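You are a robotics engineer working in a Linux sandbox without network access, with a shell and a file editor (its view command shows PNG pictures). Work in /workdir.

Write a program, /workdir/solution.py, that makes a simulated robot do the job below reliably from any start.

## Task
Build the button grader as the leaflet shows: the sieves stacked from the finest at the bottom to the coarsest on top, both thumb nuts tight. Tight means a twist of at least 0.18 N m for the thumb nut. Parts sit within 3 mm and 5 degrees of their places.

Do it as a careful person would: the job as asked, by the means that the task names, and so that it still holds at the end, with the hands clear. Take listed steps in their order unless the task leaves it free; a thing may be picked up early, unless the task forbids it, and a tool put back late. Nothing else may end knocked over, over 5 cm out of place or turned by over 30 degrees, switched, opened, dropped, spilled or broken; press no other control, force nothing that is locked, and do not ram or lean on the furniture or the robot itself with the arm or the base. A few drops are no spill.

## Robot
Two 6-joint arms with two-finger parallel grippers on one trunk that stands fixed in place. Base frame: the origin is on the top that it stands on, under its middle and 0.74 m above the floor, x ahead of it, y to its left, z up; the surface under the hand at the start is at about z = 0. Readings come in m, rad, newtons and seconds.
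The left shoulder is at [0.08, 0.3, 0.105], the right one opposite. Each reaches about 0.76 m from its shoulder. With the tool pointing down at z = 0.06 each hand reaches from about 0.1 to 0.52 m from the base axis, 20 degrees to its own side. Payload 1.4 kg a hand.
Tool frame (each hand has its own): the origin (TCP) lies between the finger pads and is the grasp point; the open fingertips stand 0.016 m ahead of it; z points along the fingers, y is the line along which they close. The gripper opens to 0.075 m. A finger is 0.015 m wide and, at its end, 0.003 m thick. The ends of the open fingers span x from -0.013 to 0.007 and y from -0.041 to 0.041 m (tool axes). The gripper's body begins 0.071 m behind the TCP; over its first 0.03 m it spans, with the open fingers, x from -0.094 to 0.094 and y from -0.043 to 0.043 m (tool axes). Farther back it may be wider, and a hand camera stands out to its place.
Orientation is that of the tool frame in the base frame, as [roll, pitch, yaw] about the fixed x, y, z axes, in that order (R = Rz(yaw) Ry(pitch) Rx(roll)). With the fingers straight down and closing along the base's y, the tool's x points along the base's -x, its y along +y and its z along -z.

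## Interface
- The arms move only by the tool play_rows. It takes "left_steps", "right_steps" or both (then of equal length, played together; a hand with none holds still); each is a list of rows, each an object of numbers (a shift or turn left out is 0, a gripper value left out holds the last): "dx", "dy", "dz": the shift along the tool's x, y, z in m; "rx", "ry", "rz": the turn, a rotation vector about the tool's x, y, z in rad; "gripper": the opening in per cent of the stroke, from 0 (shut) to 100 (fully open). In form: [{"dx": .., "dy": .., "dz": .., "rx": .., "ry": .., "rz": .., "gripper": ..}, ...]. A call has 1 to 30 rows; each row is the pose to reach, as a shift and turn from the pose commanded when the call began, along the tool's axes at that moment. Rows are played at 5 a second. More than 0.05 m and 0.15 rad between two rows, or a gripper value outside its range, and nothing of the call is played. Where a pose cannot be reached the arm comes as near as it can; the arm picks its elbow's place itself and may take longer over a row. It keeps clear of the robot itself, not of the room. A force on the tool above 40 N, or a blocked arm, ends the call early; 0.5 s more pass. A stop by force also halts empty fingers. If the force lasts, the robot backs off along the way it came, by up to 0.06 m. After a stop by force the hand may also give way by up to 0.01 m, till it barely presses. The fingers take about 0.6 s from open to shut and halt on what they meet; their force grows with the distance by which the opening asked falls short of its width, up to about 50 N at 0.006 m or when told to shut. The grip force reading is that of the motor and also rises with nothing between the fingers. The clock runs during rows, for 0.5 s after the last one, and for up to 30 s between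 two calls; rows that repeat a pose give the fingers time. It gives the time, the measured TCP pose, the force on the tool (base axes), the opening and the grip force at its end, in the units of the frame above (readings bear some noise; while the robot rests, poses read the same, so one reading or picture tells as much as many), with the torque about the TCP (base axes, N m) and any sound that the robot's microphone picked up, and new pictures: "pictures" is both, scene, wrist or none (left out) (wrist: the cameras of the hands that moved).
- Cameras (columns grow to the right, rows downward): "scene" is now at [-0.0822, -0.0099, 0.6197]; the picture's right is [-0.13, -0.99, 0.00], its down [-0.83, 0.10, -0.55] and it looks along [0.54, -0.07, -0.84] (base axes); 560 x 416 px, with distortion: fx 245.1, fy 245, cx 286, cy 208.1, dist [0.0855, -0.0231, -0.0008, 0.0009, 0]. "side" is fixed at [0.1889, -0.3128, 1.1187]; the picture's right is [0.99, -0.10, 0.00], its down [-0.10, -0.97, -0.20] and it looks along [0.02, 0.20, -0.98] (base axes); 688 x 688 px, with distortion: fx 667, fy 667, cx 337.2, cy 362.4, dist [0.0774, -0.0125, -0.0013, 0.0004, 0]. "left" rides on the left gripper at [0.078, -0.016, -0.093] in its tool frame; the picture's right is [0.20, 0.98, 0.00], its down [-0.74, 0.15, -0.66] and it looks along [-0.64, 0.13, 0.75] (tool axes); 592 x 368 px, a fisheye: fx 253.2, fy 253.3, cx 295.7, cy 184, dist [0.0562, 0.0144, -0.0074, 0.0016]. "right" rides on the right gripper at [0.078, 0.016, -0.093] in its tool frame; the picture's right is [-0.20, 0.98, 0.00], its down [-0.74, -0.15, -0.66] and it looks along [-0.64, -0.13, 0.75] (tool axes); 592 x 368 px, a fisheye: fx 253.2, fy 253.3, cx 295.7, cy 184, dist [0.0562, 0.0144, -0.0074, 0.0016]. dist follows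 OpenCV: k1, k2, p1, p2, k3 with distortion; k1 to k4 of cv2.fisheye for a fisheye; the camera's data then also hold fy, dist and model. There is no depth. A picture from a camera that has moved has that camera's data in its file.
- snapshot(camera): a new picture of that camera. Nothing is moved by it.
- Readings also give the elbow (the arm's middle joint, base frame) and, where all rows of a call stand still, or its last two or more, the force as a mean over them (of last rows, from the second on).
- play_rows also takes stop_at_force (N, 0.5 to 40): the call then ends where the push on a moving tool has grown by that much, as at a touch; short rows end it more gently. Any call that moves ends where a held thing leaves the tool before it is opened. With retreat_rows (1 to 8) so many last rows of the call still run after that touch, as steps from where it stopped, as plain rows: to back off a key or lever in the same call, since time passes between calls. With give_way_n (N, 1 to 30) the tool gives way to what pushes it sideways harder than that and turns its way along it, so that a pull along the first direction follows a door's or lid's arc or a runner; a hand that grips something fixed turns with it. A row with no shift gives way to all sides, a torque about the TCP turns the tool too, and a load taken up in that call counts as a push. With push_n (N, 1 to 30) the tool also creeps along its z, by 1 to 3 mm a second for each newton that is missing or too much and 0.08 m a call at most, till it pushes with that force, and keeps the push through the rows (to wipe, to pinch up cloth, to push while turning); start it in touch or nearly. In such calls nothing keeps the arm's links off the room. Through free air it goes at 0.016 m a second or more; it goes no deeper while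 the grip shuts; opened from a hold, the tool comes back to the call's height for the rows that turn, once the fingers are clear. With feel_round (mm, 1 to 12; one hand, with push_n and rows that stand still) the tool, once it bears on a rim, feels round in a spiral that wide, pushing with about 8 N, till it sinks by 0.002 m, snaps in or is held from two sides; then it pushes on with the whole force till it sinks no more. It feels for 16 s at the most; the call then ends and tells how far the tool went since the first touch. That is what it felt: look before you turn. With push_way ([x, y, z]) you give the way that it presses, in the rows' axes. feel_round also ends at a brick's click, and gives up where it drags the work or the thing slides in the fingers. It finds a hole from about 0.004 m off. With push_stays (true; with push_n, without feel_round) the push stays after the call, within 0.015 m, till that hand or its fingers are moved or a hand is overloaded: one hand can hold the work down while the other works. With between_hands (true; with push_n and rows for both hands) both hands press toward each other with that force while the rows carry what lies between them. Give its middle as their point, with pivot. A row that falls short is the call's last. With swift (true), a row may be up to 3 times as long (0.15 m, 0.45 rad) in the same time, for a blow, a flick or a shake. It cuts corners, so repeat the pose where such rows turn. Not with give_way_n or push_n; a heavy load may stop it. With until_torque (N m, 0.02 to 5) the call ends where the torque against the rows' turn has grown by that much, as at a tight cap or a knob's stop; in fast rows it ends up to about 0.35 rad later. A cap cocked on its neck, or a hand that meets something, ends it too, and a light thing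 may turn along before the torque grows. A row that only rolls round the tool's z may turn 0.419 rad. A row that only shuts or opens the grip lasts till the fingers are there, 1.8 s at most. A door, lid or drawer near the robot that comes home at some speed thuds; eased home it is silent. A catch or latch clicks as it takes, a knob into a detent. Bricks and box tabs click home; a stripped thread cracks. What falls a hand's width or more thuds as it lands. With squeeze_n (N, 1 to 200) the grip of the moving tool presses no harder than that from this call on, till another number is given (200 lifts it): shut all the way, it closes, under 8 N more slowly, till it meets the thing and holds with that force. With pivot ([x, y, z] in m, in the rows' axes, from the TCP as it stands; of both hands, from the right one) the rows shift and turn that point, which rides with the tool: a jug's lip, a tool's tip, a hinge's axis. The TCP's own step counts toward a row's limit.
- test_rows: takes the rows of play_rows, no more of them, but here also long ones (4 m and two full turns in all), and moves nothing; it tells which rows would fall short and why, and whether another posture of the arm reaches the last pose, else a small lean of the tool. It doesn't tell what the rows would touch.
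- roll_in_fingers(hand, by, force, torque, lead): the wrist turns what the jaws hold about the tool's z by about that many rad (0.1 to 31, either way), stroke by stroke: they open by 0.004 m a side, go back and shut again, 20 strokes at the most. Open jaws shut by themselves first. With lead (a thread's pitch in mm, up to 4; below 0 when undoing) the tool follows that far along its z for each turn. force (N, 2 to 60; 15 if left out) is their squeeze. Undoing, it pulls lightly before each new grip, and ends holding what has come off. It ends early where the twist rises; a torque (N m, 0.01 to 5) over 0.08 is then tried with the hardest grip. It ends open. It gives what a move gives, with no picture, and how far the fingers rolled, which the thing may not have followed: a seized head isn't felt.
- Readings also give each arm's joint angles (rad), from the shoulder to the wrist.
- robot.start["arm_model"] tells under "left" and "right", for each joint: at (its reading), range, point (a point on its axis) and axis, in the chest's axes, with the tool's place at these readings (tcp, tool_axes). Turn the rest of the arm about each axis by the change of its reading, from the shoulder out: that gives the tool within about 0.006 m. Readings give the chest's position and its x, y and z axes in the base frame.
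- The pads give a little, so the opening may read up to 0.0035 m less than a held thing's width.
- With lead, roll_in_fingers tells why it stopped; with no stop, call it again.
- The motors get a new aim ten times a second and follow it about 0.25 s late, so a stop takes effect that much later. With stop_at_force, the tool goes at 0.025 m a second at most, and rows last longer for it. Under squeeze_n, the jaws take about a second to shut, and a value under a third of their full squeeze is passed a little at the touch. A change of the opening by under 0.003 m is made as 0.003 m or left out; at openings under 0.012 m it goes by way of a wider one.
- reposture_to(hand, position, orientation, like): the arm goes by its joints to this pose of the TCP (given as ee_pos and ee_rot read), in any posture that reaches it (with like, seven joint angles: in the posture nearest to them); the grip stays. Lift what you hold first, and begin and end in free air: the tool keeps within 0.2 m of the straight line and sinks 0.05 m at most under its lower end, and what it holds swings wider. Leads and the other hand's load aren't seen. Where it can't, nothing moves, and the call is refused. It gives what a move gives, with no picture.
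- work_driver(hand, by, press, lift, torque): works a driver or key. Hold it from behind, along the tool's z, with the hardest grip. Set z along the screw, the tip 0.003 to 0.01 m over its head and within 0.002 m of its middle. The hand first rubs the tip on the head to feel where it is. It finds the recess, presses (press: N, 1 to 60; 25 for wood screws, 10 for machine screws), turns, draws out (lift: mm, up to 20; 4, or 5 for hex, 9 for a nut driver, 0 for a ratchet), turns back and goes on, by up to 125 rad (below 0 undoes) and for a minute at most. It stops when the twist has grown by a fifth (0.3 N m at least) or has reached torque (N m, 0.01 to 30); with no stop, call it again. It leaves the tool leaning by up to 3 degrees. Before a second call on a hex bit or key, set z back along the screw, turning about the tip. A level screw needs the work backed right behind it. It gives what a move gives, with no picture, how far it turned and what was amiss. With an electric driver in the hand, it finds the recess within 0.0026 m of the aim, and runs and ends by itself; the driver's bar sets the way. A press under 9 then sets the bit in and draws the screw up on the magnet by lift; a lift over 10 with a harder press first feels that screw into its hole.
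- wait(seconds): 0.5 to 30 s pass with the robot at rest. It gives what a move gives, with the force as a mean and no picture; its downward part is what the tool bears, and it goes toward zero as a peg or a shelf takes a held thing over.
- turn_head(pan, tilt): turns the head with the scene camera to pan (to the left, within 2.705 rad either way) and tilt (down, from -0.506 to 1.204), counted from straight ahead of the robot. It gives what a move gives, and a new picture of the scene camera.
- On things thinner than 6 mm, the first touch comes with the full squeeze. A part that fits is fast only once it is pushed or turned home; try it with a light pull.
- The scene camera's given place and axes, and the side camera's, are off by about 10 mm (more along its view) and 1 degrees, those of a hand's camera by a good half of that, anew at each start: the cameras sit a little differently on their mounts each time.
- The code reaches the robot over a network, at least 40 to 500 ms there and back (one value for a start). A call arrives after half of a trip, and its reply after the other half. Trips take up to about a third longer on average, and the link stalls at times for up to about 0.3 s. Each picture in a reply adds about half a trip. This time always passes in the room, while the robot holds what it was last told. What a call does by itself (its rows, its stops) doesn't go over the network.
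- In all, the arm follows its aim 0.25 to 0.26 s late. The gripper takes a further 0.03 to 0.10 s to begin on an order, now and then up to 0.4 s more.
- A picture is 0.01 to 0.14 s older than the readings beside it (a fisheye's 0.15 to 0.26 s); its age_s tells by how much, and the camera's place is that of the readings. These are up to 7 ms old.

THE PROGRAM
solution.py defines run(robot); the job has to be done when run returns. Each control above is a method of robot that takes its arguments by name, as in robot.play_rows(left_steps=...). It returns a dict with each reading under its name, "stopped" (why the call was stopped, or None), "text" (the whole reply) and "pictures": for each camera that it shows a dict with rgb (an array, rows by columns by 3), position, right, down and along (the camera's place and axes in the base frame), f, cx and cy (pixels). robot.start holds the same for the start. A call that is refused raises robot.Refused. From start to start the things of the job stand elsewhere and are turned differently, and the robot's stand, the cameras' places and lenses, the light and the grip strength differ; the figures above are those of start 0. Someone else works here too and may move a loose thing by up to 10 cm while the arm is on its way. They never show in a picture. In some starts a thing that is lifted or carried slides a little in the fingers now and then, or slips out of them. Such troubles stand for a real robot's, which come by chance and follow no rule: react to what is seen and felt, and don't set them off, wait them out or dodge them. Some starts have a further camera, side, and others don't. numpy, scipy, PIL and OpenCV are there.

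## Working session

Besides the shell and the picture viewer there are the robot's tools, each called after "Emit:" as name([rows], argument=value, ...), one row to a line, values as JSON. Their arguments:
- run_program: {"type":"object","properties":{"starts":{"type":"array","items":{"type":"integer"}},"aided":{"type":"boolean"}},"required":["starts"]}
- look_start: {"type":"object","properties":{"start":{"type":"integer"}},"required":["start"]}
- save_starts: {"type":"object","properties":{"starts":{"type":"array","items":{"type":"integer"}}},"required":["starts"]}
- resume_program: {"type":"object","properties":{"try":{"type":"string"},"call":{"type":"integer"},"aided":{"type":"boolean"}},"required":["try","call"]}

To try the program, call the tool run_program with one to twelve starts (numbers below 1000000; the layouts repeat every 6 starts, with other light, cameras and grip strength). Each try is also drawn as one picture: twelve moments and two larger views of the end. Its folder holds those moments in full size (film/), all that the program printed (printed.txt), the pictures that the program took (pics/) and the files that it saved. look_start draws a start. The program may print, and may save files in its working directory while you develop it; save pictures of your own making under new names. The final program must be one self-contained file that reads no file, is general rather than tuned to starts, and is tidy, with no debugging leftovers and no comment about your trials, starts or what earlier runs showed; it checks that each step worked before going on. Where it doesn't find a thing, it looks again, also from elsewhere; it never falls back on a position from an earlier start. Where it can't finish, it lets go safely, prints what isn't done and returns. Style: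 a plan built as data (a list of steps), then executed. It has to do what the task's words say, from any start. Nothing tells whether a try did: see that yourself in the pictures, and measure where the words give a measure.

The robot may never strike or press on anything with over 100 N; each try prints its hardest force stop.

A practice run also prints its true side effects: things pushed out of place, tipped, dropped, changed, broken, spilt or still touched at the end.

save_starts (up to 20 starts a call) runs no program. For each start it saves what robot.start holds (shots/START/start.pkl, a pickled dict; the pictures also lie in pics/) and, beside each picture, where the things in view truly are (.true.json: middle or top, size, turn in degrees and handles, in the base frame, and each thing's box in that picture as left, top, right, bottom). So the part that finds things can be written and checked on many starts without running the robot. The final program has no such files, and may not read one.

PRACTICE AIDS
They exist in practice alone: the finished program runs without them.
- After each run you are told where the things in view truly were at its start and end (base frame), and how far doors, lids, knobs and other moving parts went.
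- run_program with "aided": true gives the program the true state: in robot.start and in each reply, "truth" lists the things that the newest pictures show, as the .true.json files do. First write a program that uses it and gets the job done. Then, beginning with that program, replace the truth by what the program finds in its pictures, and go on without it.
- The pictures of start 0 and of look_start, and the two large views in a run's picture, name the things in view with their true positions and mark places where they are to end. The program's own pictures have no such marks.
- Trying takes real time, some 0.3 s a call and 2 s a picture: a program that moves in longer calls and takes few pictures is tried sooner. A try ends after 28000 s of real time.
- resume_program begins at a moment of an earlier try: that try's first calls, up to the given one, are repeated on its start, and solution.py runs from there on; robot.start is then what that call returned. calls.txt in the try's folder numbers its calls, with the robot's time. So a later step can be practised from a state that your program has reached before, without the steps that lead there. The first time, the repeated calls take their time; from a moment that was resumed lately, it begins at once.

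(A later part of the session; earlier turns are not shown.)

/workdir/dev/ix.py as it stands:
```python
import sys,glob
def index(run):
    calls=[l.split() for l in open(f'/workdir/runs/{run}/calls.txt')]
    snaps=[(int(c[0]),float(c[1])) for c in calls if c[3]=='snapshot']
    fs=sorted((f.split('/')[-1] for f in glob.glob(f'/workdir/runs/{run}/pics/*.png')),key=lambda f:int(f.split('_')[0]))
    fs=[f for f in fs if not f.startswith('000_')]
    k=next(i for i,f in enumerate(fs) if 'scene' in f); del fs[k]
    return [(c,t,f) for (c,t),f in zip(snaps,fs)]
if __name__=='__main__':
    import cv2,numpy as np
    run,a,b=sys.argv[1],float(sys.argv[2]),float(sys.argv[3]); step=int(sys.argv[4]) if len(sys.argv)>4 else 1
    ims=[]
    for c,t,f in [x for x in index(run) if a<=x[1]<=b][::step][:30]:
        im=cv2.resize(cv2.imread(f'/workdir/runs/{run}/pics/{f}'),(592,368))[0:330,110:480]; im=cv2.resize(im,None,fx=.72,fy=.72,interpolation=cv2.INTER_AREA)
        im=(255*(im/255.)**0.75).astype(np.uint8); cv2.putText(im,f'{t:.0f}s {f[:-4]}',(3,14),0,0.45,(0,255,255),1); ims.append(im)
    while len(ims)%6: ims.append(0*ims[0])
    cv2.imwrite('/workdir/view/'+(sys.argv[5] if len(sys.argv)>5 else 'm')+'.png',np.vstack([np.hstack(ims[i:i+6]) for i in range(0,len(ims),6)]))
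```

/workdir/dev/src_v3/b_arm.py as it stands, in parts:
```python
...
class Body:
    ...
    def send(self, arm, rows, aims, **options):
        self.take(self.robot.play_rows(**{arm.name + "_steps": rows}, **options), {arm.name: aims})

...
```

View /workdir/runs/037_start73/film.png

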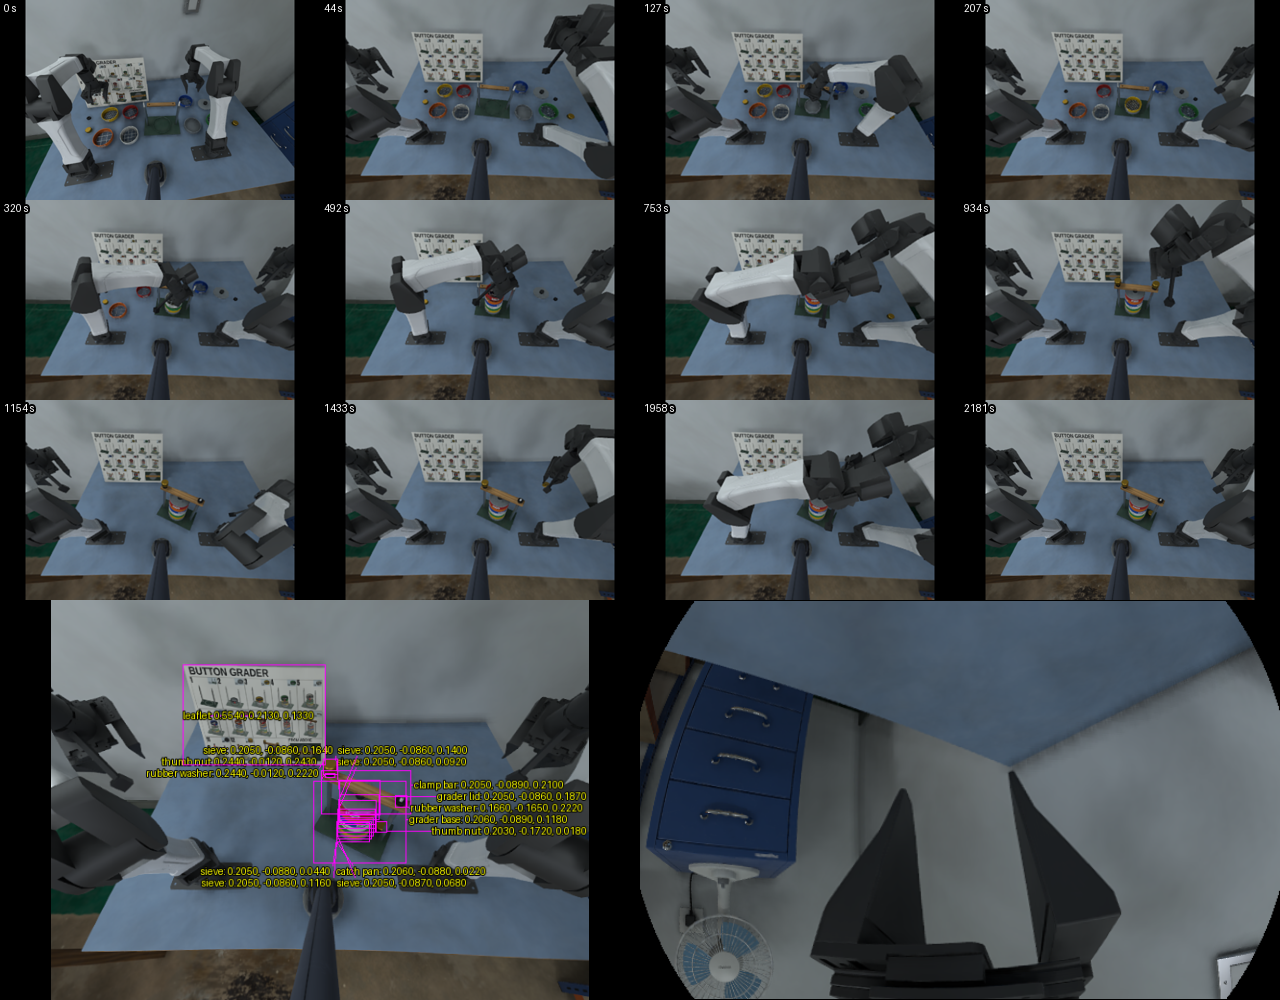

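```bash
cd /workdir && sed -n 1,486p src/g_work.py
```

```text
# ---------------------------------------------------------------- the work

PAD = np.array([-0.5, 0.0, 12.0]) * MM
HOVER = 60 * MM
PITCH = 1.25 * MM
TIGHT = 0.26


class Hold:
    """How a kind of part is gripped: where, how wide open, how hard, and what the opening then reads; in mm and N."""

    def __init__(self, height, opening, width, squeeze=200, rim=0.0, along=(0,)):
        self.opening, self.width, self.squeeze = opening * MM, np.array(width) * MM, squeeze
        self.narrow = self.width[1] + 7 * MM
        self.spots = [np.array([x, y, height]) * MM for x in along for y in {rim, -rim}]
        self.centred = not rim
        self.slide = spread(1.0, 1.0, 1.0, 0.0) if rim else np.array([MM, 0.2 * MM, MM, 0.2 * DEG, DEG, 0.1 * DEG])

    def grips(self):
        return [(tilt, tool_pose(spot, 0.0, tilt) @ pose(-PAD)) for spot in self.spots for tilt in np.arange(15, 51, 5) * DEG]

    def fits(self, opening):
        return self.width[0] < opening < self.width[1]


HOLDS = {
    PAN: Hold(15, 24, (1.5, 9), rim=48.5),
    **{shape: Hold(19, 24, (1.5, 9), rim=48.5) for shape in SIEVES.values()},
    LID: Hold(18, 46, (19, 28)),
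    BAR: Hold(8.5, 50, (23, 31), along=(0, -20, -40, -70)),
    WASHER: Hold(7.5, 44, (17, 26), squeeze=8),
    NUT: Hold(9.5, 52, (27, 35)),
}
TURNING_HOLD = Hold(9.5, 52, (27, 35), along=(4.5,))


class Seat:
    """Where a part belongs on the base and how it goes in; in mm and degrees.

    It slides in by depth. Its edge that leads lies so far from its middle; it leans toward that edge, and is drawn
    so far past the middle that way. A part that is screwed on is first turned by sweep."""

    def __init__(self, height, depth, edge=0.0, lean=0.0, draw=0.0, sweep=0.0, x=0.0):
        self.local = flat(x * MM, 0.0, height * MM)
        self.depth, self.edge, self.lean, self.draw, self.sweep = depth, edge * MM, lean * DEG, draw * MM, sweep * DEG

    def at(self, yaw, height=0.0, way=np.zeros(3)):
        """The part with its leading edge, which lies the given way, at a height in mm."""
        edge, lean = self.edge * way, turn(self.lean * np.cross(UP, way))
        return self.local @ pose(edge + height * MM * UP, lean) @ flat(*-edge, yaw)

    def stages(self, yaw, way):
        return [self.at(yaw, self.depth + 25, way), self.at(yaw - self.sweep / 2, self.depth / 2, way),
                self.at(yaw - self.sweep)]


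class Worker:
    def __init__(self, robot):
        self.robot, self.body = robot, Body(robot)
        self.arms = self.body.arms
        self.scene = Scene(self.arms)
        self.space = Space(self.scene)
        self.things, self.base = self.scene.things, self.scene.base
        self.body.on_move = self.scene.moved
        self.homes = {}
        self.failures = 0

    # ---- moving

    def other(self, arm):
        return self.arms[HANDS[1 - HANDS.index(arm.name)]]

    def go(self, arm, target, opening=None):
        goal, room = arm.reach(target)
        if room < -2 * DEG:
            raise Trouble(f"the {arm.name} hand cannot reach that far")
        path = self.space.route(arm, goal, max(arm.opening, opening or 0.0))
        self.body.follow(arm, path, 0.7 if arm.held else 1.0, opening)
        if self.body.stopped:
            raise Trouble(f"the {arm.name} arm was stopped: {self.body.stopped}")

    def park(self, arm):
        if np.abs(arm.joints - arm.rest).max() > 5 * DEG:
            self.go(arm, arm.chain.forward(arm.rest))

    def rise(self, arm, by):
        """Lift the hand; where the wrist is at its limit, the fingers lean more as they go."""
        targets = np.array([raised(arm.tool, by) @ pose(rotation=turn((0, -lean * DEG, 0))) for lean in range(0, 31, 3)])
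        self.body.line(arm, targets[np.argmax(np.minimum(arm.reach(targets, near=True)[1], 1 * DEG))])

    def vantage(self, arm, point, distance, across=None, tilts=(-10, 0, 10, 20, 30, 40)):
        """A tool pose from which the hand's camera has a point in the open part of its picture, or None.

        If a heading is given, the view runs across it as far as it can."""
        natural = np.arctan2(*(point[:2] - arm.chain.foot)[::-1])
        sight = arm.mount[:3, 3] + distance * np.array([-np.sin(24 * DEG), 0, np.cos(24 * DEG)])
        tilt, turned = np.array(list(itertools.product(tilts, range(-75, 76, 15)))).T * DEG
        poses = [tool_pose(point, natural + a, b) @ pose(-sight) for a, b in zip(turned, tilt)]
        merit = self.space.merit(arm, poses, FULL_OPENING)
        awry = 0.6 * np.abs(turned) if across is None else np.abs(np.cos(natural + turned - across))
        liking = merit - 0.8 * np.abs(tilt - tilt[0]) - awry
        best = np.argmax(np.where(merit > 1.4, liking, -np.inf))
        return poses[best] if merit[best] > 1.4 else None

    # ---- looking

    def snap(self, name):
        return self.body.take(self.robot.snapshot(camera=name))["pictures"][name]

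    def look(self, *names, things=None, search=False):
        """Update the things, or everything, from new pictures; gives each thing's best score."""
        self.body.take(self.robot.wait(seconds=0.5))
        self.scene.drift()
        scores = {}
        for name in names:
            view = self.scene.view(name, self.snap(name))
            if search:
                self.scene.balance(view)
            for thing, score in (self.scene.observe(view, things) if things else self.scene.inspect(view, search)).items():
                scores[thing] = max(score, scores.get(thing, 0.0))
        return scores

    def calibrate(self, name):
        arm = self.arms[name]
        self.body.line(arm, tool_pose(np.r_[arm.chain.foot + (0.3, 0), 0.3], 0.0, 45 * DEG), 1.0)
        for heading in (0.0, -0.3, 0.3, 0.6):
            self.go(arm, tool_pose(np.r_[arm.chain.foot + (0.34, 0), 0.36], heading * arm.side, 85 * DEG))
            supports = []
            for opening in (FULL_OPENING, 0.04):
                self.body.grip(arm, opening)
                self.body.take(self.robot.wait(seconds=0.5))
                supports.append(self.scene.calibrate(name, self.snap(name)))
            self.note("fingers", *supports)
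            if min(supports) > 0.8:
                return
        raise Trouble(f"the {name} camera does not show its fingers clearly")

    def visit(self, arm, point, distance):
        """Search round a point with the camera of a free hand; tells whether it could be brought there."""
        target = None if arm.held else self.vantage(arm, point, distance)
        if target is not None:
            self.go(arm, target, FULL_OPENING)
            self.look(arm.name, search=True)
        return target is not None

    def tour(self):
        """Visit places all over the table with the hand cameras, and yield after each look."""
        for reach, bearings, distance in ((0.3, (-50, 0, 45), 0.26), (0.17, (-60, 30), 0.22), (0.42, (-35, 0, 30), 0.22),
                                          (0.28, (-80, -25, 20, 75), 0.2)):
            for bearing, arm in itertools.product(bearings, self.arms.values()):
                if bearing < -30 and self.other(arm).tool[1, 3] * arm.side > -0.25:
                    self.park(self.other(arm))
                a = bearing * arm.side * DEG
                if self.visit(arm, np.r_[arm.chain.foot + reach * np.array([np.cos(a), np.sin(a)]), 0.0], distance):
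                    yield

    def hunt(self, thing):
        """Look closely where a thing was lost, then from the head, then all over the table, and yield after each look."""
        place = thing.pose[:3, 3] if thing.parent else None
        for arm in sorted(self.arms.values(), key=lambda a: -a.side * place[1]) if thing.parent else ():
            self.park(self.other(arm))
            yield self.visit(arm, place, 0.22)
        yield self.look("scene", search=True)
        yield from self.tour()

    def survey(self):
        self.body.take(self.robot.turn_head(pan=0.0, tilt=1.0))
        self.look("scene", search=True)
        if not self.base.known:
            raise Trouble("the base is not in view")
        for count, _ in enumerate(self.tour()):
            if count >= 5 and all(thing.known for thing in self.things.values()):
                break
        self.scene.sort_pairs()

    def find(self, thing):
        if not thing.known and not any(thing.known for _ in self.hunt(thing)):
            raise Trouble(f"the {thing.name} is nowhere to be seen")

    def watch(self, arm, *names):
        """Look at the held part, which may have slid in the fingers, and at what is built; gives their scores."""
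        thing = arm.held
        for doubt in (0.5, 3.0, 8.0):
            if not HOLDS[thing.shape].fits(arm.opening):
                break
            thing.loosen(doubt * HOLDS[thing.shape].slide)
            scores = self.look(arm.name, *names, things=self.scene.built())
            if scores.get(thing, 0.0) > FOUND:
                return scores
        raise Trouble(f"the {thing.name} is no longer seen in the fingers")

    def witness(self, arm, point):
        """Bring the other hand's camera to see a point of the base from the side; gives the cameras that then help."""
        helper = self.other(arm)
        for distance in (0.2, 0.24, 0.29):
            target = self.vantage(helper, apply(self.base.pose, point), distance, heading_of(arm.tool), (45, 35, 55, 25, 65))
            if target is not None:
                self.go(helper, target, FULL_OPENING)
                self.look(helper.name, things=[thing for thing in self.scene.built() if thing is not arm.held])
                arm.held.loosen(2.0 * HOLDS[arm.held.shape].slide)
                return [helper.name]
        return ["scene"]

    # ---- taking

    def best_turn(self, arm, thing, opening, poses_at, outmost):
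        """The merit and the best turn of a part's axes, given the tool poses needed for each turn."""
        yaws = np.arange(0, 2 * np.pi, thing.shape.period or 15 * DEG)
        poses = np.array([poses_at(yaw) for yaw in yaws])
        T = poses[:, poses.shape[1] // 2]
        turned = wrap(heading_of(T) - np.arctan2(*(T[:, :2, 3] - arm.chain.foot).T[::-1]))
        merit, some = np.full(len(yaws), -9.0), np.abs(turned) < 110 * DEG
        found = self.space.merit(arm, poses[some].reshape(-1, 4, 4), opening, thing, True, outmost)
        found = found.reshape(some.sum(), poses.shape[1]).min(1)
        merit[some] = np.where(found > 0, found - 0.15 * np.abs(turned[some]), -9.0)
        merit += 0.05 * self.failures * self.space.random.normal(size=len(yaws))
        return merit.max(), yaws[merit.argmax()]

    def choose(self, thing, seat):
        """The best arm, grip and opening, and the turns of the part's axes where it is taken and where it is put."""
        best, hold, lying, base, way = (0.0, None), HOLDS[thing.shape], thing.pose, self.base.pose, self.inward(seat)
        outmost = max(LEAFLET_SIDE, apply(lying, thing.shape.corners)[:, 0].max() + 0.01)
        for opening in (hold.opening, hold.narrow):
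            for arm, (tilt, grip) in itertools.product(self.arms.values(), hold.grips()):
                take, first = self.best_turn(arm, thing, opening, lambda yaw: [
                    raised(lying @ flat(0, 0, 0, yaw) @ grip, lift) for lift in (0.0, HOVER)], outmost)
                put, last = self.best_turn(arm, thing, hold.opening, lambda yaw: [
                    base @ stage @ grip for stage in seat.stages(yaw, way)], outmost)
                worth = take + 1.5 * put - 0.5 * abs(tilt - 27 * DEG) - 4 * abs(grip[0, 3]) + 2 * arm.side * lying[1, 3]
                best = max(best, (worth, (arm, grip, opening, first, last)), key=lambda b: b[0])
            if best[1]:
                self.note("chose", best[0], best[1][0].name, lean_of(best[1][1]) / DEG, twist_of(pose(best[1][1][:3, 3])), opening * 1000)
                return best[1]
        self.scene.lose(thing)
        raise Trouble(f"no hand can bring the {thing.name} to its place")

    def confirm(self, arm, thing):
        """See that a part still lies where the hand is bound for."""
        before = thing.pose
        thing.loosen(spread(1.0, 1.0 * thing.propped, 1.0 * thing.propped, 0.5 * bool(thing.shape.period)))
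        if self.look(arm.name).get(thing, 0.0) < FOUND:
            self.scene.lose(thing)
        if not thing.known or norm(thing.pose[:3, 3] - before[:3, 3]) > 0.02:
            raise Trouble(f"the {thing.name} is no longer where it was")

    def pick(self, thing, seat):
        """Take a part; gives the arm, and the turn at which the part is to be put."""
        hold = HOLDS[thing.shape]
        self.find(self.base)
        self.find(thing)
        arm, grip, opening, yaw, final = self.choose(thing, seat)
        thing.hang_on(thing.parent, yaw)
        self.park(self.other(arm))
        self.go(arm, raised(thing.pose @ grip, HOVER), opening)
        self.confirm(arm, thing)
        self.body.line(arm, raised(thing.pose @ grip, thing.shape.height - apply(grip, PAD)[2] + 14 * MM))
        self.confirm(arm, thing)
        self.body.line(arm, thing.pose @ grip)
        self.confirm(arm, thing)
        self.body.settle(arm, thing.pose @ grip, spread(1.0, 1.0, 1.2, 1.5), point=PAD)
        self.body.grip(arm, 0.0, hold.squeeze)
        if not hold.fits(arm.opening):
            self.body.grip(arm, opening)
            raise Trouble(f"the fingers missed the {thing.name}")
        if not thing.propped or thing not in self.homes:
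            self.homes[thing] = flat(*thing.pose[:2, 3], 0.0, yaw_of(thing.pose))
        arm.held = thing
        thing.hang_on(self.scene.hands[arm.name])
        thing.loosen(spread(2.0, 0.7, 2.0, 1.5) if hold.centred else spread(4.0, 2.0, 2.5, 0.0))
        if hold.centred:
            square = inverse(grip)[:3, :3]
            lean = turn_of(square.T @ thing.local[:3, :3])[1]
            thing.expect(pose(thing.local[:3, 3] * (1, 0, 1), square @ turn((0, lean, 0))),
                         np.array([1, 0.4 * MM, 1, 0.5 * DEG, 1, 0.3 * DEG]))
        self.rise(arm, HOVER)
        self.watch(arm)
        return arm, final

    # ---- placing

    def astray(self, seat):
        """How far the part that a seat rests on lies from the base's axis."""
        lower = [thing.local[:3, 3] for thing in self.scene.known()
                 if thing.parent is self.base and thing.local[2, 3] < seat.local[2, 3] - 12 * MM]
        return max(lower, key=lambda p: p[2], default=np.zeros(3)) * (1, 1, 0)

    def inward(self, seat):
        """The way in which a part's play in its seat takes it toward the base's axis."""
        return unit((0, 0.2 * MM, 0) - self.astray(seat))

    def line_up(self, arm, goal, point, within, *names):
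        """Look and nudge by turns, till the held part rests at its goal; the point of it counts most."""
        for rounds in range(12):
            self.watch(arm, *names)
            target, spot = goal() @ inverse(arm.held.local), apply(arm.held.local, point)
            miss = arm.miss(target, spot)[0]
            self.note("hover", miss)
            if close(miss, within * max(1.0, 0.4 + rounds / 8)):
                return
            if close(miss, 2 * within + spread(2.0, 2.0, 0.0, 1.0)):
                self.body.settle(arm, target, 0.8 * within, 2, spot)
            else:
                self.carry(arm, goal())
        raise Trouble(f"the {arm.held.name} cannot be lined up with its place")

    def fetch(self, arm, place):
        """Bring the held part by a clear way to a place over the base, and see that the base still stands under it."""
        for _ in range(3):
            self.go(arm, self.base.pose @ place @ inverse(arm.held.local))
            before = self.base.pose
            if not any(score > FOUND for thing, score in self.watch(arm).items() if thing is not arm.held):
                self.base.loosen(spread(1.0, 0.0, 0.0, 0.5))
                if self.look("scene", things=[self.base]).get(self.base, 1.0) < 0.3:
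                    self.scene.lose(self.base)
                    self.find(self.base)
            if norm(self.base.pose[:3, 3] - before[:3, 3]) < 0.015:
                return
        raise Trouble("the base does not stay in its place")

    def carry(self, arm, goal, speed=0.3, **options):
        """Move the held part straight to a pose."""
        self.body.line(arm, goal @ inverse(arm.held.local), speed, **options)

    def sink(self, arm, depth):
        self.body.follow(arm, [arm.joints - depth * arm.arc()[0]], 0.1, free=False)

    def height_in(self, thing, seat, points=(0, 0, 0)):
        """How far the highest of some points of a part is over its seat."""
        return apply(inverse(self.base.pose @ seat.local) @ thing.pose, points)[..., 2].max()

    def let_go(self, arm, opening):
        thing = arm.held
        self.body.grip(arm, opening)
        arm.held = None
        thing.hang_on(self.base)

    def sits(self, thing, place, *names):
        """See whether a part that has been let go lies level and low in its place."""
        place = place @ flat(0, 0, 0, yaw_of(thing.local))
        thing.put(self.base, place, spread(2.5, 2.5, 2.5, 1.0 * bool(thing.shape.period)))
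        self.base.loosen(spread(0.7, 0.0, 0.0, 0.3))
        score = self.look(*names, things=self.scene.built()).get(thing, 0.0)
        off = thing.local[:3, 3] - place[:3, 3]
        proud = off[2] + min(thing.shape.radius, 0.05) * lean_of(thing.local)
        self.note("sits", off / MM, lean_of(thing.local) / DEG, proud / MM, score)
        if score < FOUND:
            self.scene.lose(thing)
        if not thing.known or proud > 2.5 * MM or norm(off[:2]) > (2.6 + self.failures) * MM:
            return False
        thing.expect(shifted(place, off * (1, 1, 0)), spread(5.0, 0.1, 0.1, 5.0))
        return True

    def leave(self, arm, seat, *names):
        """Let go of a part in its seat, see that it sits there, and lift the hand clear."""
        thing = arm.held
        self.let_go(arm, min(arm.opening + 8 * MM, HOLDS[thing.shape].opening))
        seated = self.sits(thing, seat.local, arm.name, *names)
        self.body.grip(arm, HOLDS[thing.shape].opening - 4 * MM)
        self.rise(arm, 30 * MM)
        if not seated:
            raise Trouble(f"the {thing.name} does not sit right")

    def nest(self, arm, yaw, seat):
        """Set the held part in low edge first, draw it against the wall there, and let the far edge drop in."""
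        thing, way, play = arm.held, self.inward(seat), 1.6 * MM * bool(seat.lean)
        edge, low = turn((0, 0, -yaw)) @ (seat.edge * way), seat.depth - 3.5

        def goal(height, drawn):
            return self.base.pose @ shifted(seat.at(yaw, height, way), self.astray(seat) + drawn * way)

        def above():
            return shifted(goal(seat.depth - 1, -play), 5 * MM * arm.arc()[1])

        def inside():
            return goal(low, max(seat.draw, -self.astray(seat) @ way))

        self.fetch(arm, seat.at(yaw, seat.depth + 25, way))
        for lenience in (1.4, 1.8, 2.2, 2.8):
            self.carry(arm, above())
            self.line_up(arm, above, edge, spread(1.2, 2.0, 1.5, 4.0))
            for share in (0.6, 1.0):
                self.sink(arm, share * max(0.0, self.height_in(thing, seat, edge) - low * MM))
            self.note("down", miss_of(thing.pose, goal(low, -play), edge))
            self.body.settle(arm, inside() @ inverse(thing.local), spread(0.8, 1.5, 2.0, 4.0),
                             point=apply(thing.local, edge), free=False)
            self.note("drawn", miss_of(thing.pose, inside(), edge))
            self.watch(arm)
            self.note("seen", miss_of(thing.pose, inside(), edge))
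            if close(miss_of(thing.pose, inside(), edge), spread(lenience, 2 * lenience, 4.0, 15.0)):
                return self.leave(arm, seat)
            self.sink(arm, self.height_in(thing, seat, edge) - (seat.depth + 4) * MM)
        raise Trouble(f"the {thing.name} does not go into its place")

    def slip_on(self, arm, yaw, seat):
        """Line the held part's holes up with the studs, try them, and slide it down."""
        thing, holes = arm.held, np.outer((-1, 1), (POST_X * MM * (arm.held.shape is BAR), 0, 0))
        within = spread(0.8, 2.0, 0.8, 0.4) * (1, 1, 1, 3, 1, 1) if thing.shape is BAR else spread(0.8, 2.0, 2.5, 6.0)

        def goal():
            return shifted(self.base.pose @ shifted(seat.at(yaw, seat.depth - 1), aside), 5 * MM * arm.arc()[1])

        def over_tips(points=(0, 0, 0)):
            return self.height_in(thing, seat, points) - seat.depth * MM

        def enters():
            """Sink past the studs' tips in short steps, and see whether the holes have followed."""
            for depth in (2 * MM, 6.5 * MM):
                self.sink(arm, over_tips() + depth)
            self.note("felt", over_tips() / MM)
            if over_tips() < -2 * MM:
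                self.sink(arm, over_tips() + 11 * MM)
            self.watch(arm, *cameras)
            self.note("tried", 11.0, over_tips(holes) / MM, np.round(arm.lag / DEG, 1).tolist())
            return over_tips(holes) < -4 * MM

        self.fetch(arm, seat.at(yaw, seat.depth + 25))
        cameras = self.witness(arm, seat.at(yaw, seat.depth)[:3, 3])
        for aside in np.vstack([np.zeros((2, 3)), circle(1.25 * MM, 0.0, 5)[[0, 2, 4, 1, 3]]]):
            self.carry(arm, goal())
            self.line_up(arm, goal, np.zeros(3), within, *cameras)
            if enters():
                self.carry(arm, self.base.pose @ seat.at(yaw, -1.0), 0.12, free=False, stop_at_force=25)
                return self.leave(arm, seat, *cameras)
            self.sink(arm, over_tips() - 5 * MM)
        raise Trouble(f"the {thing.name} does not go over its stud")

    def start_nut(self, arm, yaw, seat):
        """Press the held nut on its stud and turn it, till a light pull shows that the thread has caught."""
        nut = arm.held

        def goal():
            return shifted(self.base.pose @ seat.at(yaw, seat.depth + 3), 4 * MM * arm.arc()[1])

        self.fetch(arm, seat.at(yaw, seat.depth + 25))
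        for _ in range(4):
            cameras = self.witness(arm, seat.at(yaw, seat.depth)[:3, 3])
            self.carry(arm, goal())
            self.line_up(arm, goal, np.zeros(3), spread(1.0, 2.2, 2.5, 8.0), *cameras)
            self.park(self.other(arm))
            self.sink(arm, self.height_in(nut, seat) - (seat.depth + 1) * MM)
            self.twirl(arm, nut, seat.sweep, 0.6, press=4 * MM)
            self.rise(arm, 5 * MM)
            self.watch(arm)
            off = miss_of(nut.pose, self.base.pose @ seat.at(yaw, seat.depth))
            self.note("started", -off, lean_of(nut.pose) / DEG)
            if -off[2] < 1.2 * MM and norm(off[:2]) < 3 * MM:
                self.let_go(arm, HOLDS[NUT].opening)
                if not self.sits(nut, seat.at(0.0, seat.depth), arm.name):
                    raise Trouble(f"the {nut.name} does not sit on its thread")
                return self.rise(arm, 25 * MM)
            self.twirl(arm, nut, -seat.sweep, 0.8)
            self.rise(arm, 8 * MM)
        raise Trouble(f"the {nut.name} does not catch its thread")

    # ---- screwing

    def twirl(self, arm, nut, angle, speed, press=0.0):
        """Turn the tool clockwise about a nut's axis."""
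        start = raised(arm.tool, -press)
        angles = np.linspace(0, -angle, int(2 + abs(angle) / 0.1))
        self.body.trace(arm, [about(nut.pose[:3, 3], a) @ start for a in angles], speed, free=False)

    def widest_stroke(self, nut, seat):
        """The arm, its grip, and the first and last heading of the widest clear turn about a nut in its seat."""
        best, hold, spot = (0.0, None), TURNING_HOLD, (self.base.pose @ seat.local)[:3, 3]
        for arm in self.arms.values():
            headings = np.arctan2(*(spot[:2] - arm.chain.foot)[::-1]) + np.arange(65, -66, -5) * DEG
            for tilt, grip in hold.grips():
                poses = [raised(flat(*spot, heading) @ grip, lift) for heading in headings for lift in (0.0, seat.depth * MM)]
                clear = self.space.merit(arm, poses, hold.opening, nut, True).reshape(-1, 2).min(1) > 1.3
                for first, last in np.flatnonzero(np.diff(np.r_[0, clear, 0])).reshape(-1, 2):
                    worth = headings[first] - headings[last - 1] - 1.2 * abs(tilt - 30 * DEG) - norm(spot[:2] - arm.chain.foot)
                    above = raised(flat(*spot, (headings[first] + headings[last - 1]) / 2) @ grip, (seat.depth + 25) * MM)
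                    if arm.reach(above)[1] > 2 * DEG:
                        best = max(best, (worth + 0.6, (arm, grip, headings[first], headings[last - 1])), key=lambda b: b[0])
        if best[1] is None:
            raise Trouble(f"no hand can turn the {nut.name}")
        self.note("stroke", best[1][0].name, 180 - lean_of(best[1][1]) / DEG, best[1][2] / DEG, best[1][3] / DEG)
        return best[1]

    def swing(self, arm, nut, grip, heading):
        """Turn the open hand round a nut to a heading."""
        now = heading + wrap(heading_of(arm.tool) - heading)
        headings = np.linspace(now, heading, int(2 + abs(heading - now) / 0.1))
        self.body.trace(arm, [flat(*nut.pose[:3, 3], h) @ grip for h in headings], 1.4)
```

```bash
cd /workdir && python3 dev/ix.py 037_start73 930 1100 1 a73; python3 dev/ix.py 037_start73 1100 1300 1 b73; sed -n 545,665p runs/037_start73/calls.txt | tr '\n' ';' | sed 's/ s / /g; s/play_rows/P/g; s/snapshot/S/g'; sed -n 583,700p src/g_work.py; cat src/h*.py
```

```text
545 946.0 wait;546 946.2 S;547 948.7 P;548 950.8 P;549 953.1 P;550 954.4 wait;551 954.6 S;552 960.2 P;553 961.4 wait;554 961.6 S;555 967.9 P;556 972.0 P;557 973.2 wait;558 973.4 S;559 976.5 P;560 977.7 wait;561 977.9 S;562 980.1 S;563 982.8 P;564 984.0 wait;565 984.2 S;566 985.4 S;567 988.0 P;568 989.2 wait;569 989.5 S;570 991.6 S;571 994.1 P;572 995.6 P;573 996.8 wait;574 997.0 S;575 998.9 S;576 1001.3 P;577 1002.8 P;578 1004.0 wait;579 1004.2 S;580 1006.4 S;581 1013.6 P;582 1015.3 P;583 1020.2 P;584 1021.3 P;585 1022.5 wait;586 1022.8 S;587 1028.4 P;588 1029.7 P;589 1035.5 P;590 1036.7 wait;591 1036.9 S;592 1040.5 P;593 1041.7 wait;594 1041.9 S;595 1043.7 S;596 1047.0 P;597 1048.2 wait;598 1048.4 S;599 1049.9 S;600 1053.3 P;601 1054.5 wait;602 1054.7 S;603 1056.2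 S;604 1059.5 P;605 1060.7 wait;606 1060.9 S;607 1062.7 S;608 1065.4 P;609 1066.7 wait;610 1066.9 S;611 1068.5 S;612 1073.5 P;613 1074.7 wait;614 1074.9 S;615 1076.9 S;616 1081.0 P;617 1082.3 wait;618 1082.5 S;619 1084.7 S;620 1088.5 P;621 1089.8 wait;622 1090.0 S;623 1092.0 S;624 1095.2 P;625 1096.5 wait;626 1096.7 S;627 1098.5 S;628 1101.8 P;629 1103.4 P;630 1104.6 wait;631 1104.8 S;632 1106.8 S;633 1109.9 P;634 1111.1 wait;635 1111.3 S;636 1112.7 S;637 1115.8 P;638 1117.0 wait;639 1117.2 S;640 1118.9 S;641 1127.7 P;642 1129.4 P;643 1134.7 P;644 1135.8 P;645 1137.0 wait;646 1137.2 S;647 1140.5 wait;648 1140.8 S;649 1143.9 wait;650 1144.1 S;651 1147.9 P;652 1154.2 P;653 1157.5 P;654 1159.6 P;655 1162.0 P;656 1164.7 P;657 1165.9 wait;658 1166.1 S;659 1168.3 P;660 1169.5 wait;661 1169.7 S;662 1171.7 P;663 1172.9 wait;664 1173.1 S;665 1174.9 P;        self.rise(arm, HOVER)

    def recover(self):
        """Get both hands empty and clear."""
        for arm in self.arms.values():
            if arm.held and not HOLDS[arm.held.shape].fits(arm.opening):
                self.scene.lose(arm.held)
                arm.held = None
            if self.space.gauge(arm, arm.joints[None], arm.opening)[0][0] < Space.MARGIN / 2:
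                self.rise(arm, 40 * MM)
            if arm.held:
                self.put_back(arm)

    def retire(self):
        self.recover()
        for arm in self.arms.values():
            self.park(arm)

    def note(self, *what):
        pass


# ---------------------------------------------------------------- the plan

TRIES = 7
STUDS = {"left": POST_X, "right": -POST_X}
NUT_SEATS = {side: Seat(226, 8, sweep=60, x=x) for side, x in STUDS.items()}
PLAN = [
    *((f"calibrate the {side} camera", Worker.calibrate, side) for side in HANDS),
    ("find the parts", Worker.survey),
    ("set the pan into the ring", Worker.install, "pan", Seat(8.7, 4), Worker.nest),
    *((f"stack the {sieve}", Worker.install, sieve, Seat(28.7 + 24 * k, SPIGOT, 45.7, 5, 1.5), Worker.nest)
      for k, sieve in enumerate(SIEVES)),
    ("put the lid on", Worker.install, "lid", Seat(172.7, SPIGOT, 45.7, 5, 0.8), Worker.nest),
    ("put the bar over the studs", Worker.install, "bar", Seat(SHOULDER, STUD_TOP - SHOULDER), Worker.slip_on),
    *((f"put the {side} washer on", Worker.install, f"{side} washer", Seat(216, STUD_TOP - 216, x=x), Worker.slip_on)
      for side, x in STUDS.items()),
    *((f"start the {side} nut", Worker.install, f"{side} nut", seat, Worker.start_nut) for side, seat in NUT_SEATS.items()),
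    *((f"tighten the {side} nut", Worker.tighten, f"{side} nut", seat) for side, seat in NUT_SEATS.items()),
    ("take the hands clear", Worker.retire),
]


def attempt(worker, what, action, *arguments):
    """Carry out one step, with fresh tries where it goes wrong; tells whether it is done."""
    for worker.failures in range(TRIES):
        try:
            if worker.failures:
                worker.recover()
            action(worker, *arguments)
            return True
        except (Trouble, worker.robot.Refused) as trouble:
            print(f"Trying to {what}: {trouble}.")
    return False


def execute(worker, plan):
    for done, step in enumerate(plan):
        if not attempt(worker, *step):
            attempt(worker, "let go safely", Worker.retire)
            print("Not done: " + "; ".join(what for what, *_ in plan[done:]) + ".")
            return
    print("The grader is built.")


def run(robot):
    execute(Worker(robot), PLAN)
```

View /workdir/view/a73.png

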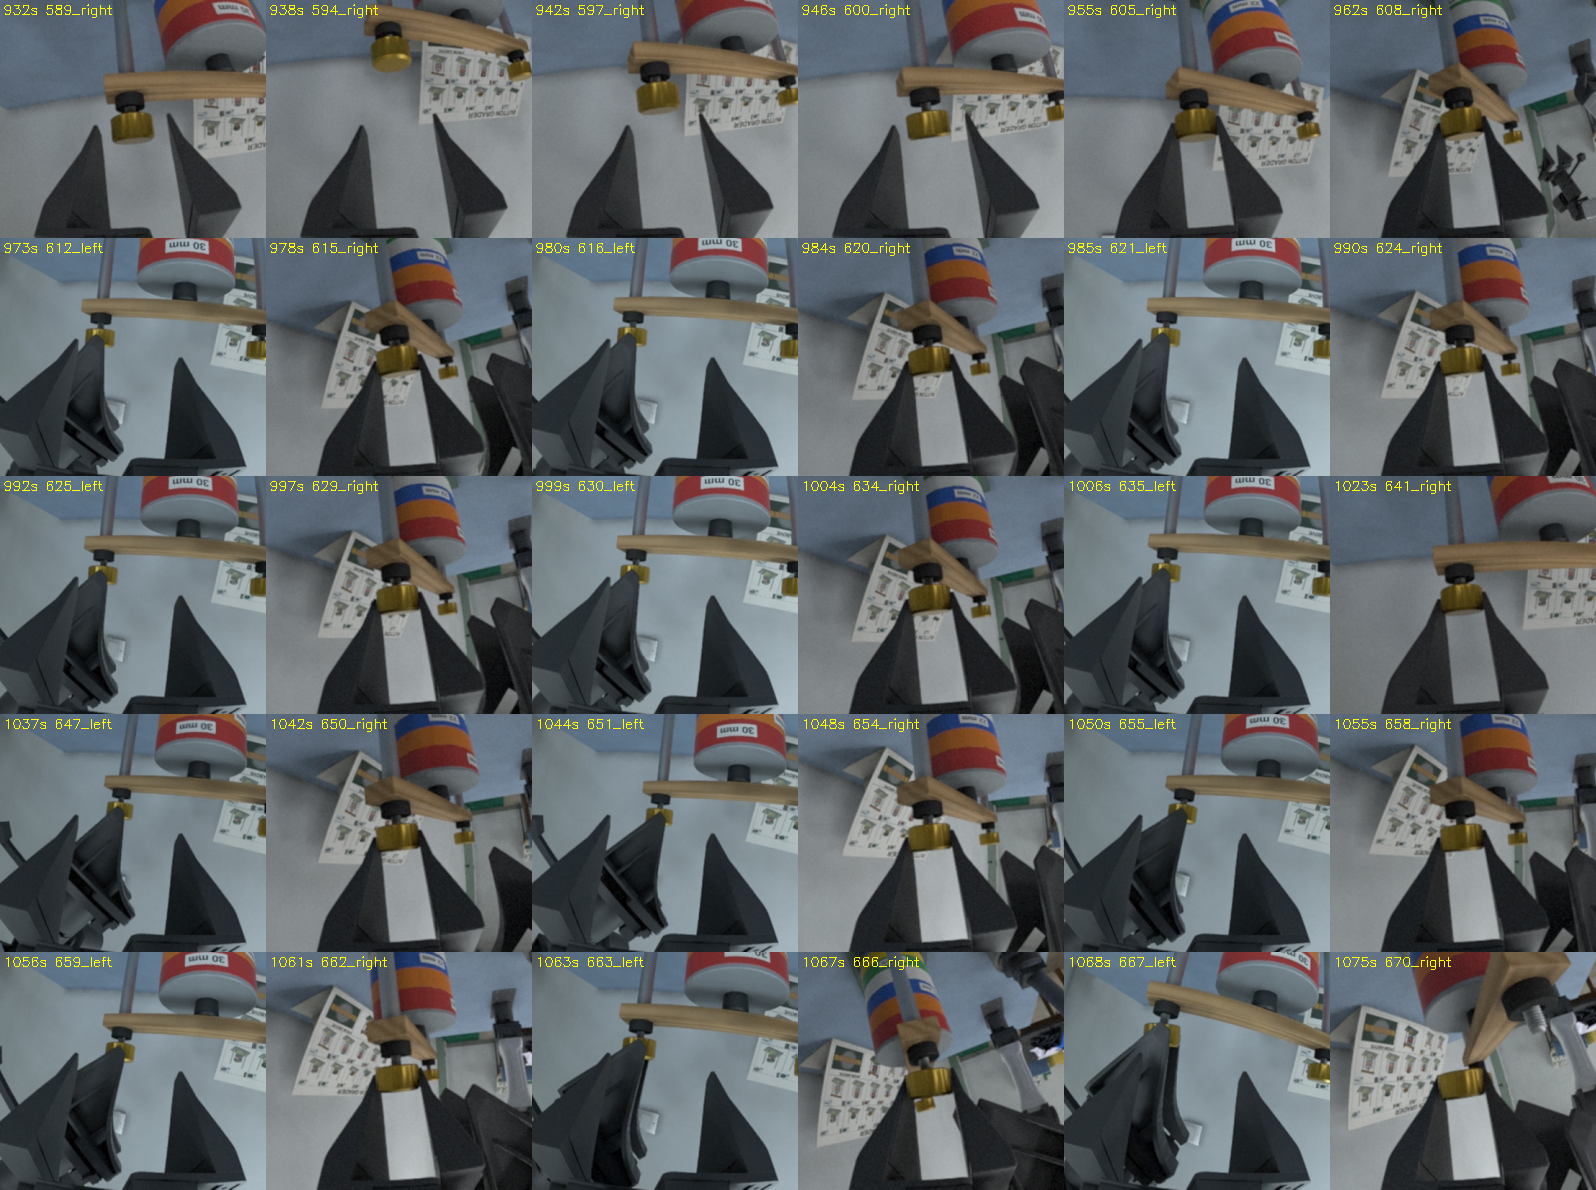

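View /workdir/view/b73.png

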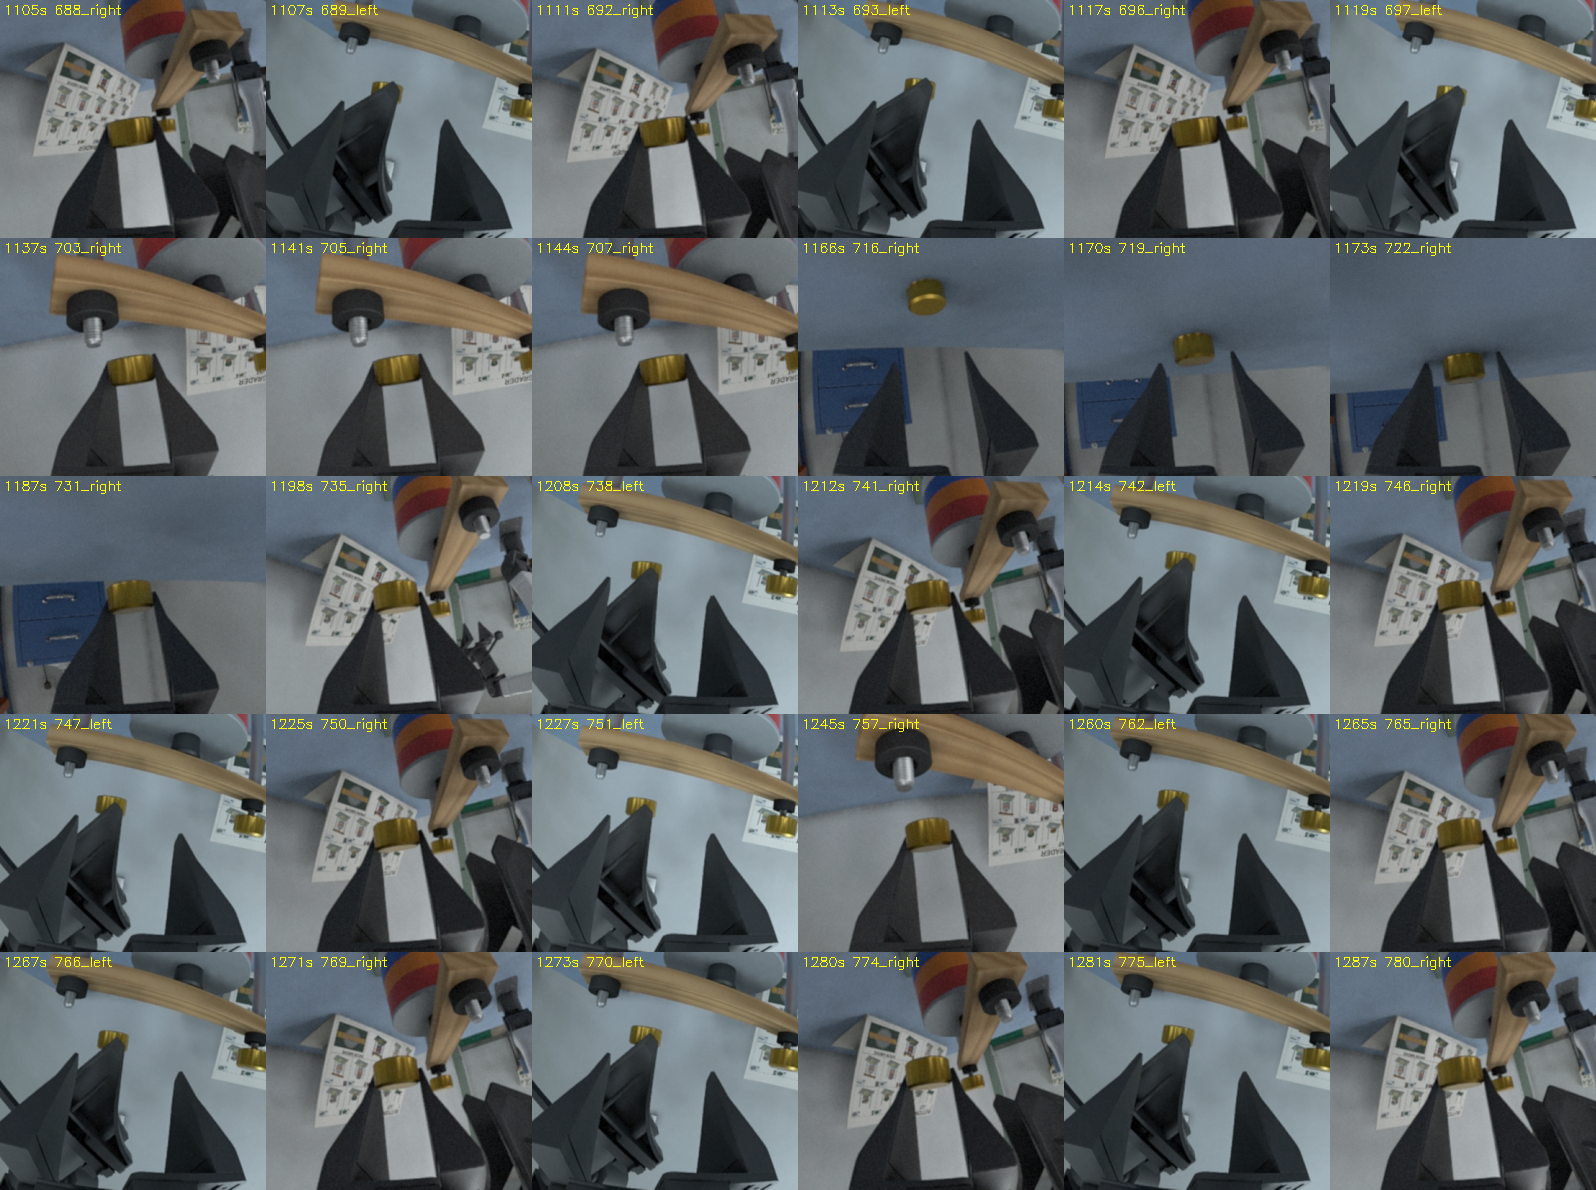

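```bash
cd /workdir && python3 dev/ix.py 037_start73 880 934 1 c73; python3 - <<'E'
import sys; sys.path.insert(0,'dev')
from ix import index
import cv2, numpy as np
L=[x for x in index('037_start73') if 920<x[1]<950]
print(L)
ims=[cv2.resize(cv2.imread('runs/037_start73/pics/'+f)[30:230,170:440],None,fx=2,fy=2,interpolation=cv2.INTER_CUBIC) for c,t,f in L]
ims=[(255*(im/255.)**0.7).astype(np.uint8) for im in ims]
while len(ims)%3: ims.append(0*ims[0])
cv2.imwrite('view/d73.png',np.vstack([np.hstack(ims[i:i+3]) for i in range(0,len(ims),3)]))
E
ls src dev; wc -l src/*
```

```text
[(533, 927.3, '586_right.png'), (536, 931.6, '589_right.png'), (540, 938.2, '594_right.png'), (543, 942.3, '597_right.png'), (546, 946.2, '600_right.png')]
dev:
ask.py
band.pkl
band.py
band2.py
band3.py
band4.pkl
band4.py
band5.py
base.py
bl.py
bt.py
bz.py
cam0.py
campose.pkl
campose.py
cams.pkl
col.py
col2.py
dims.py
dims2.py
dims3.py
e1.py
e2.py
e3.py
ed.py
errfit.py
final_v1.py
final_v2.py
final_v3.py
finger.pkl
finger_ba.py
fp.py
fr.pkl
fr.py
fr2.py
fr3.py
fr4.py
fr5.py
fr6.py
fr7.py
fric.py
gauge.py
gauge2.py
gp.py
harness.py
hb.py
ix.py
kin0.py
lf.py
lib.py
lu.py
mt.py
mv0.py
nd.py
nj.py
nutk.py
nv.py
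plot.py
pm.py
rl.py
rt.py
rt2.py
rt3.py
sh.py
so.py
sq.py
sq2.py
src_bak1
src_bak2
src_bak3
src_bak4
src_bak5
src_bak6
src_bak7
src_bak8
src_bak9
src_v1
src_v2
src_v3
st.py
st2.py
t1.py
t2.py
t3.py
t4.py
t5.py
t6.py
tl.py
tq.py
tr.py
trk0.py
vis.py
ws.py
wz.py
wz2.py
x1.py
x2.py
x3.py
x4.py
xdrop.py
xlib.py
z_exp_old.py
zm.py

src:
a_geom.py
b_arm.py
c_shapes.py
d_view.py
e_scene.py
f_space.py
g_work.py
h_plan.py
   147 src/a_geom.py
   290 src/b_arm.py
   151 src/c_shapes.py
   118 src/d_view.py
   539 src/e_scene.py
   162 src/f_space.py
   604 src/g_work.py
    45 src/h_plan.py
  2056 total
```

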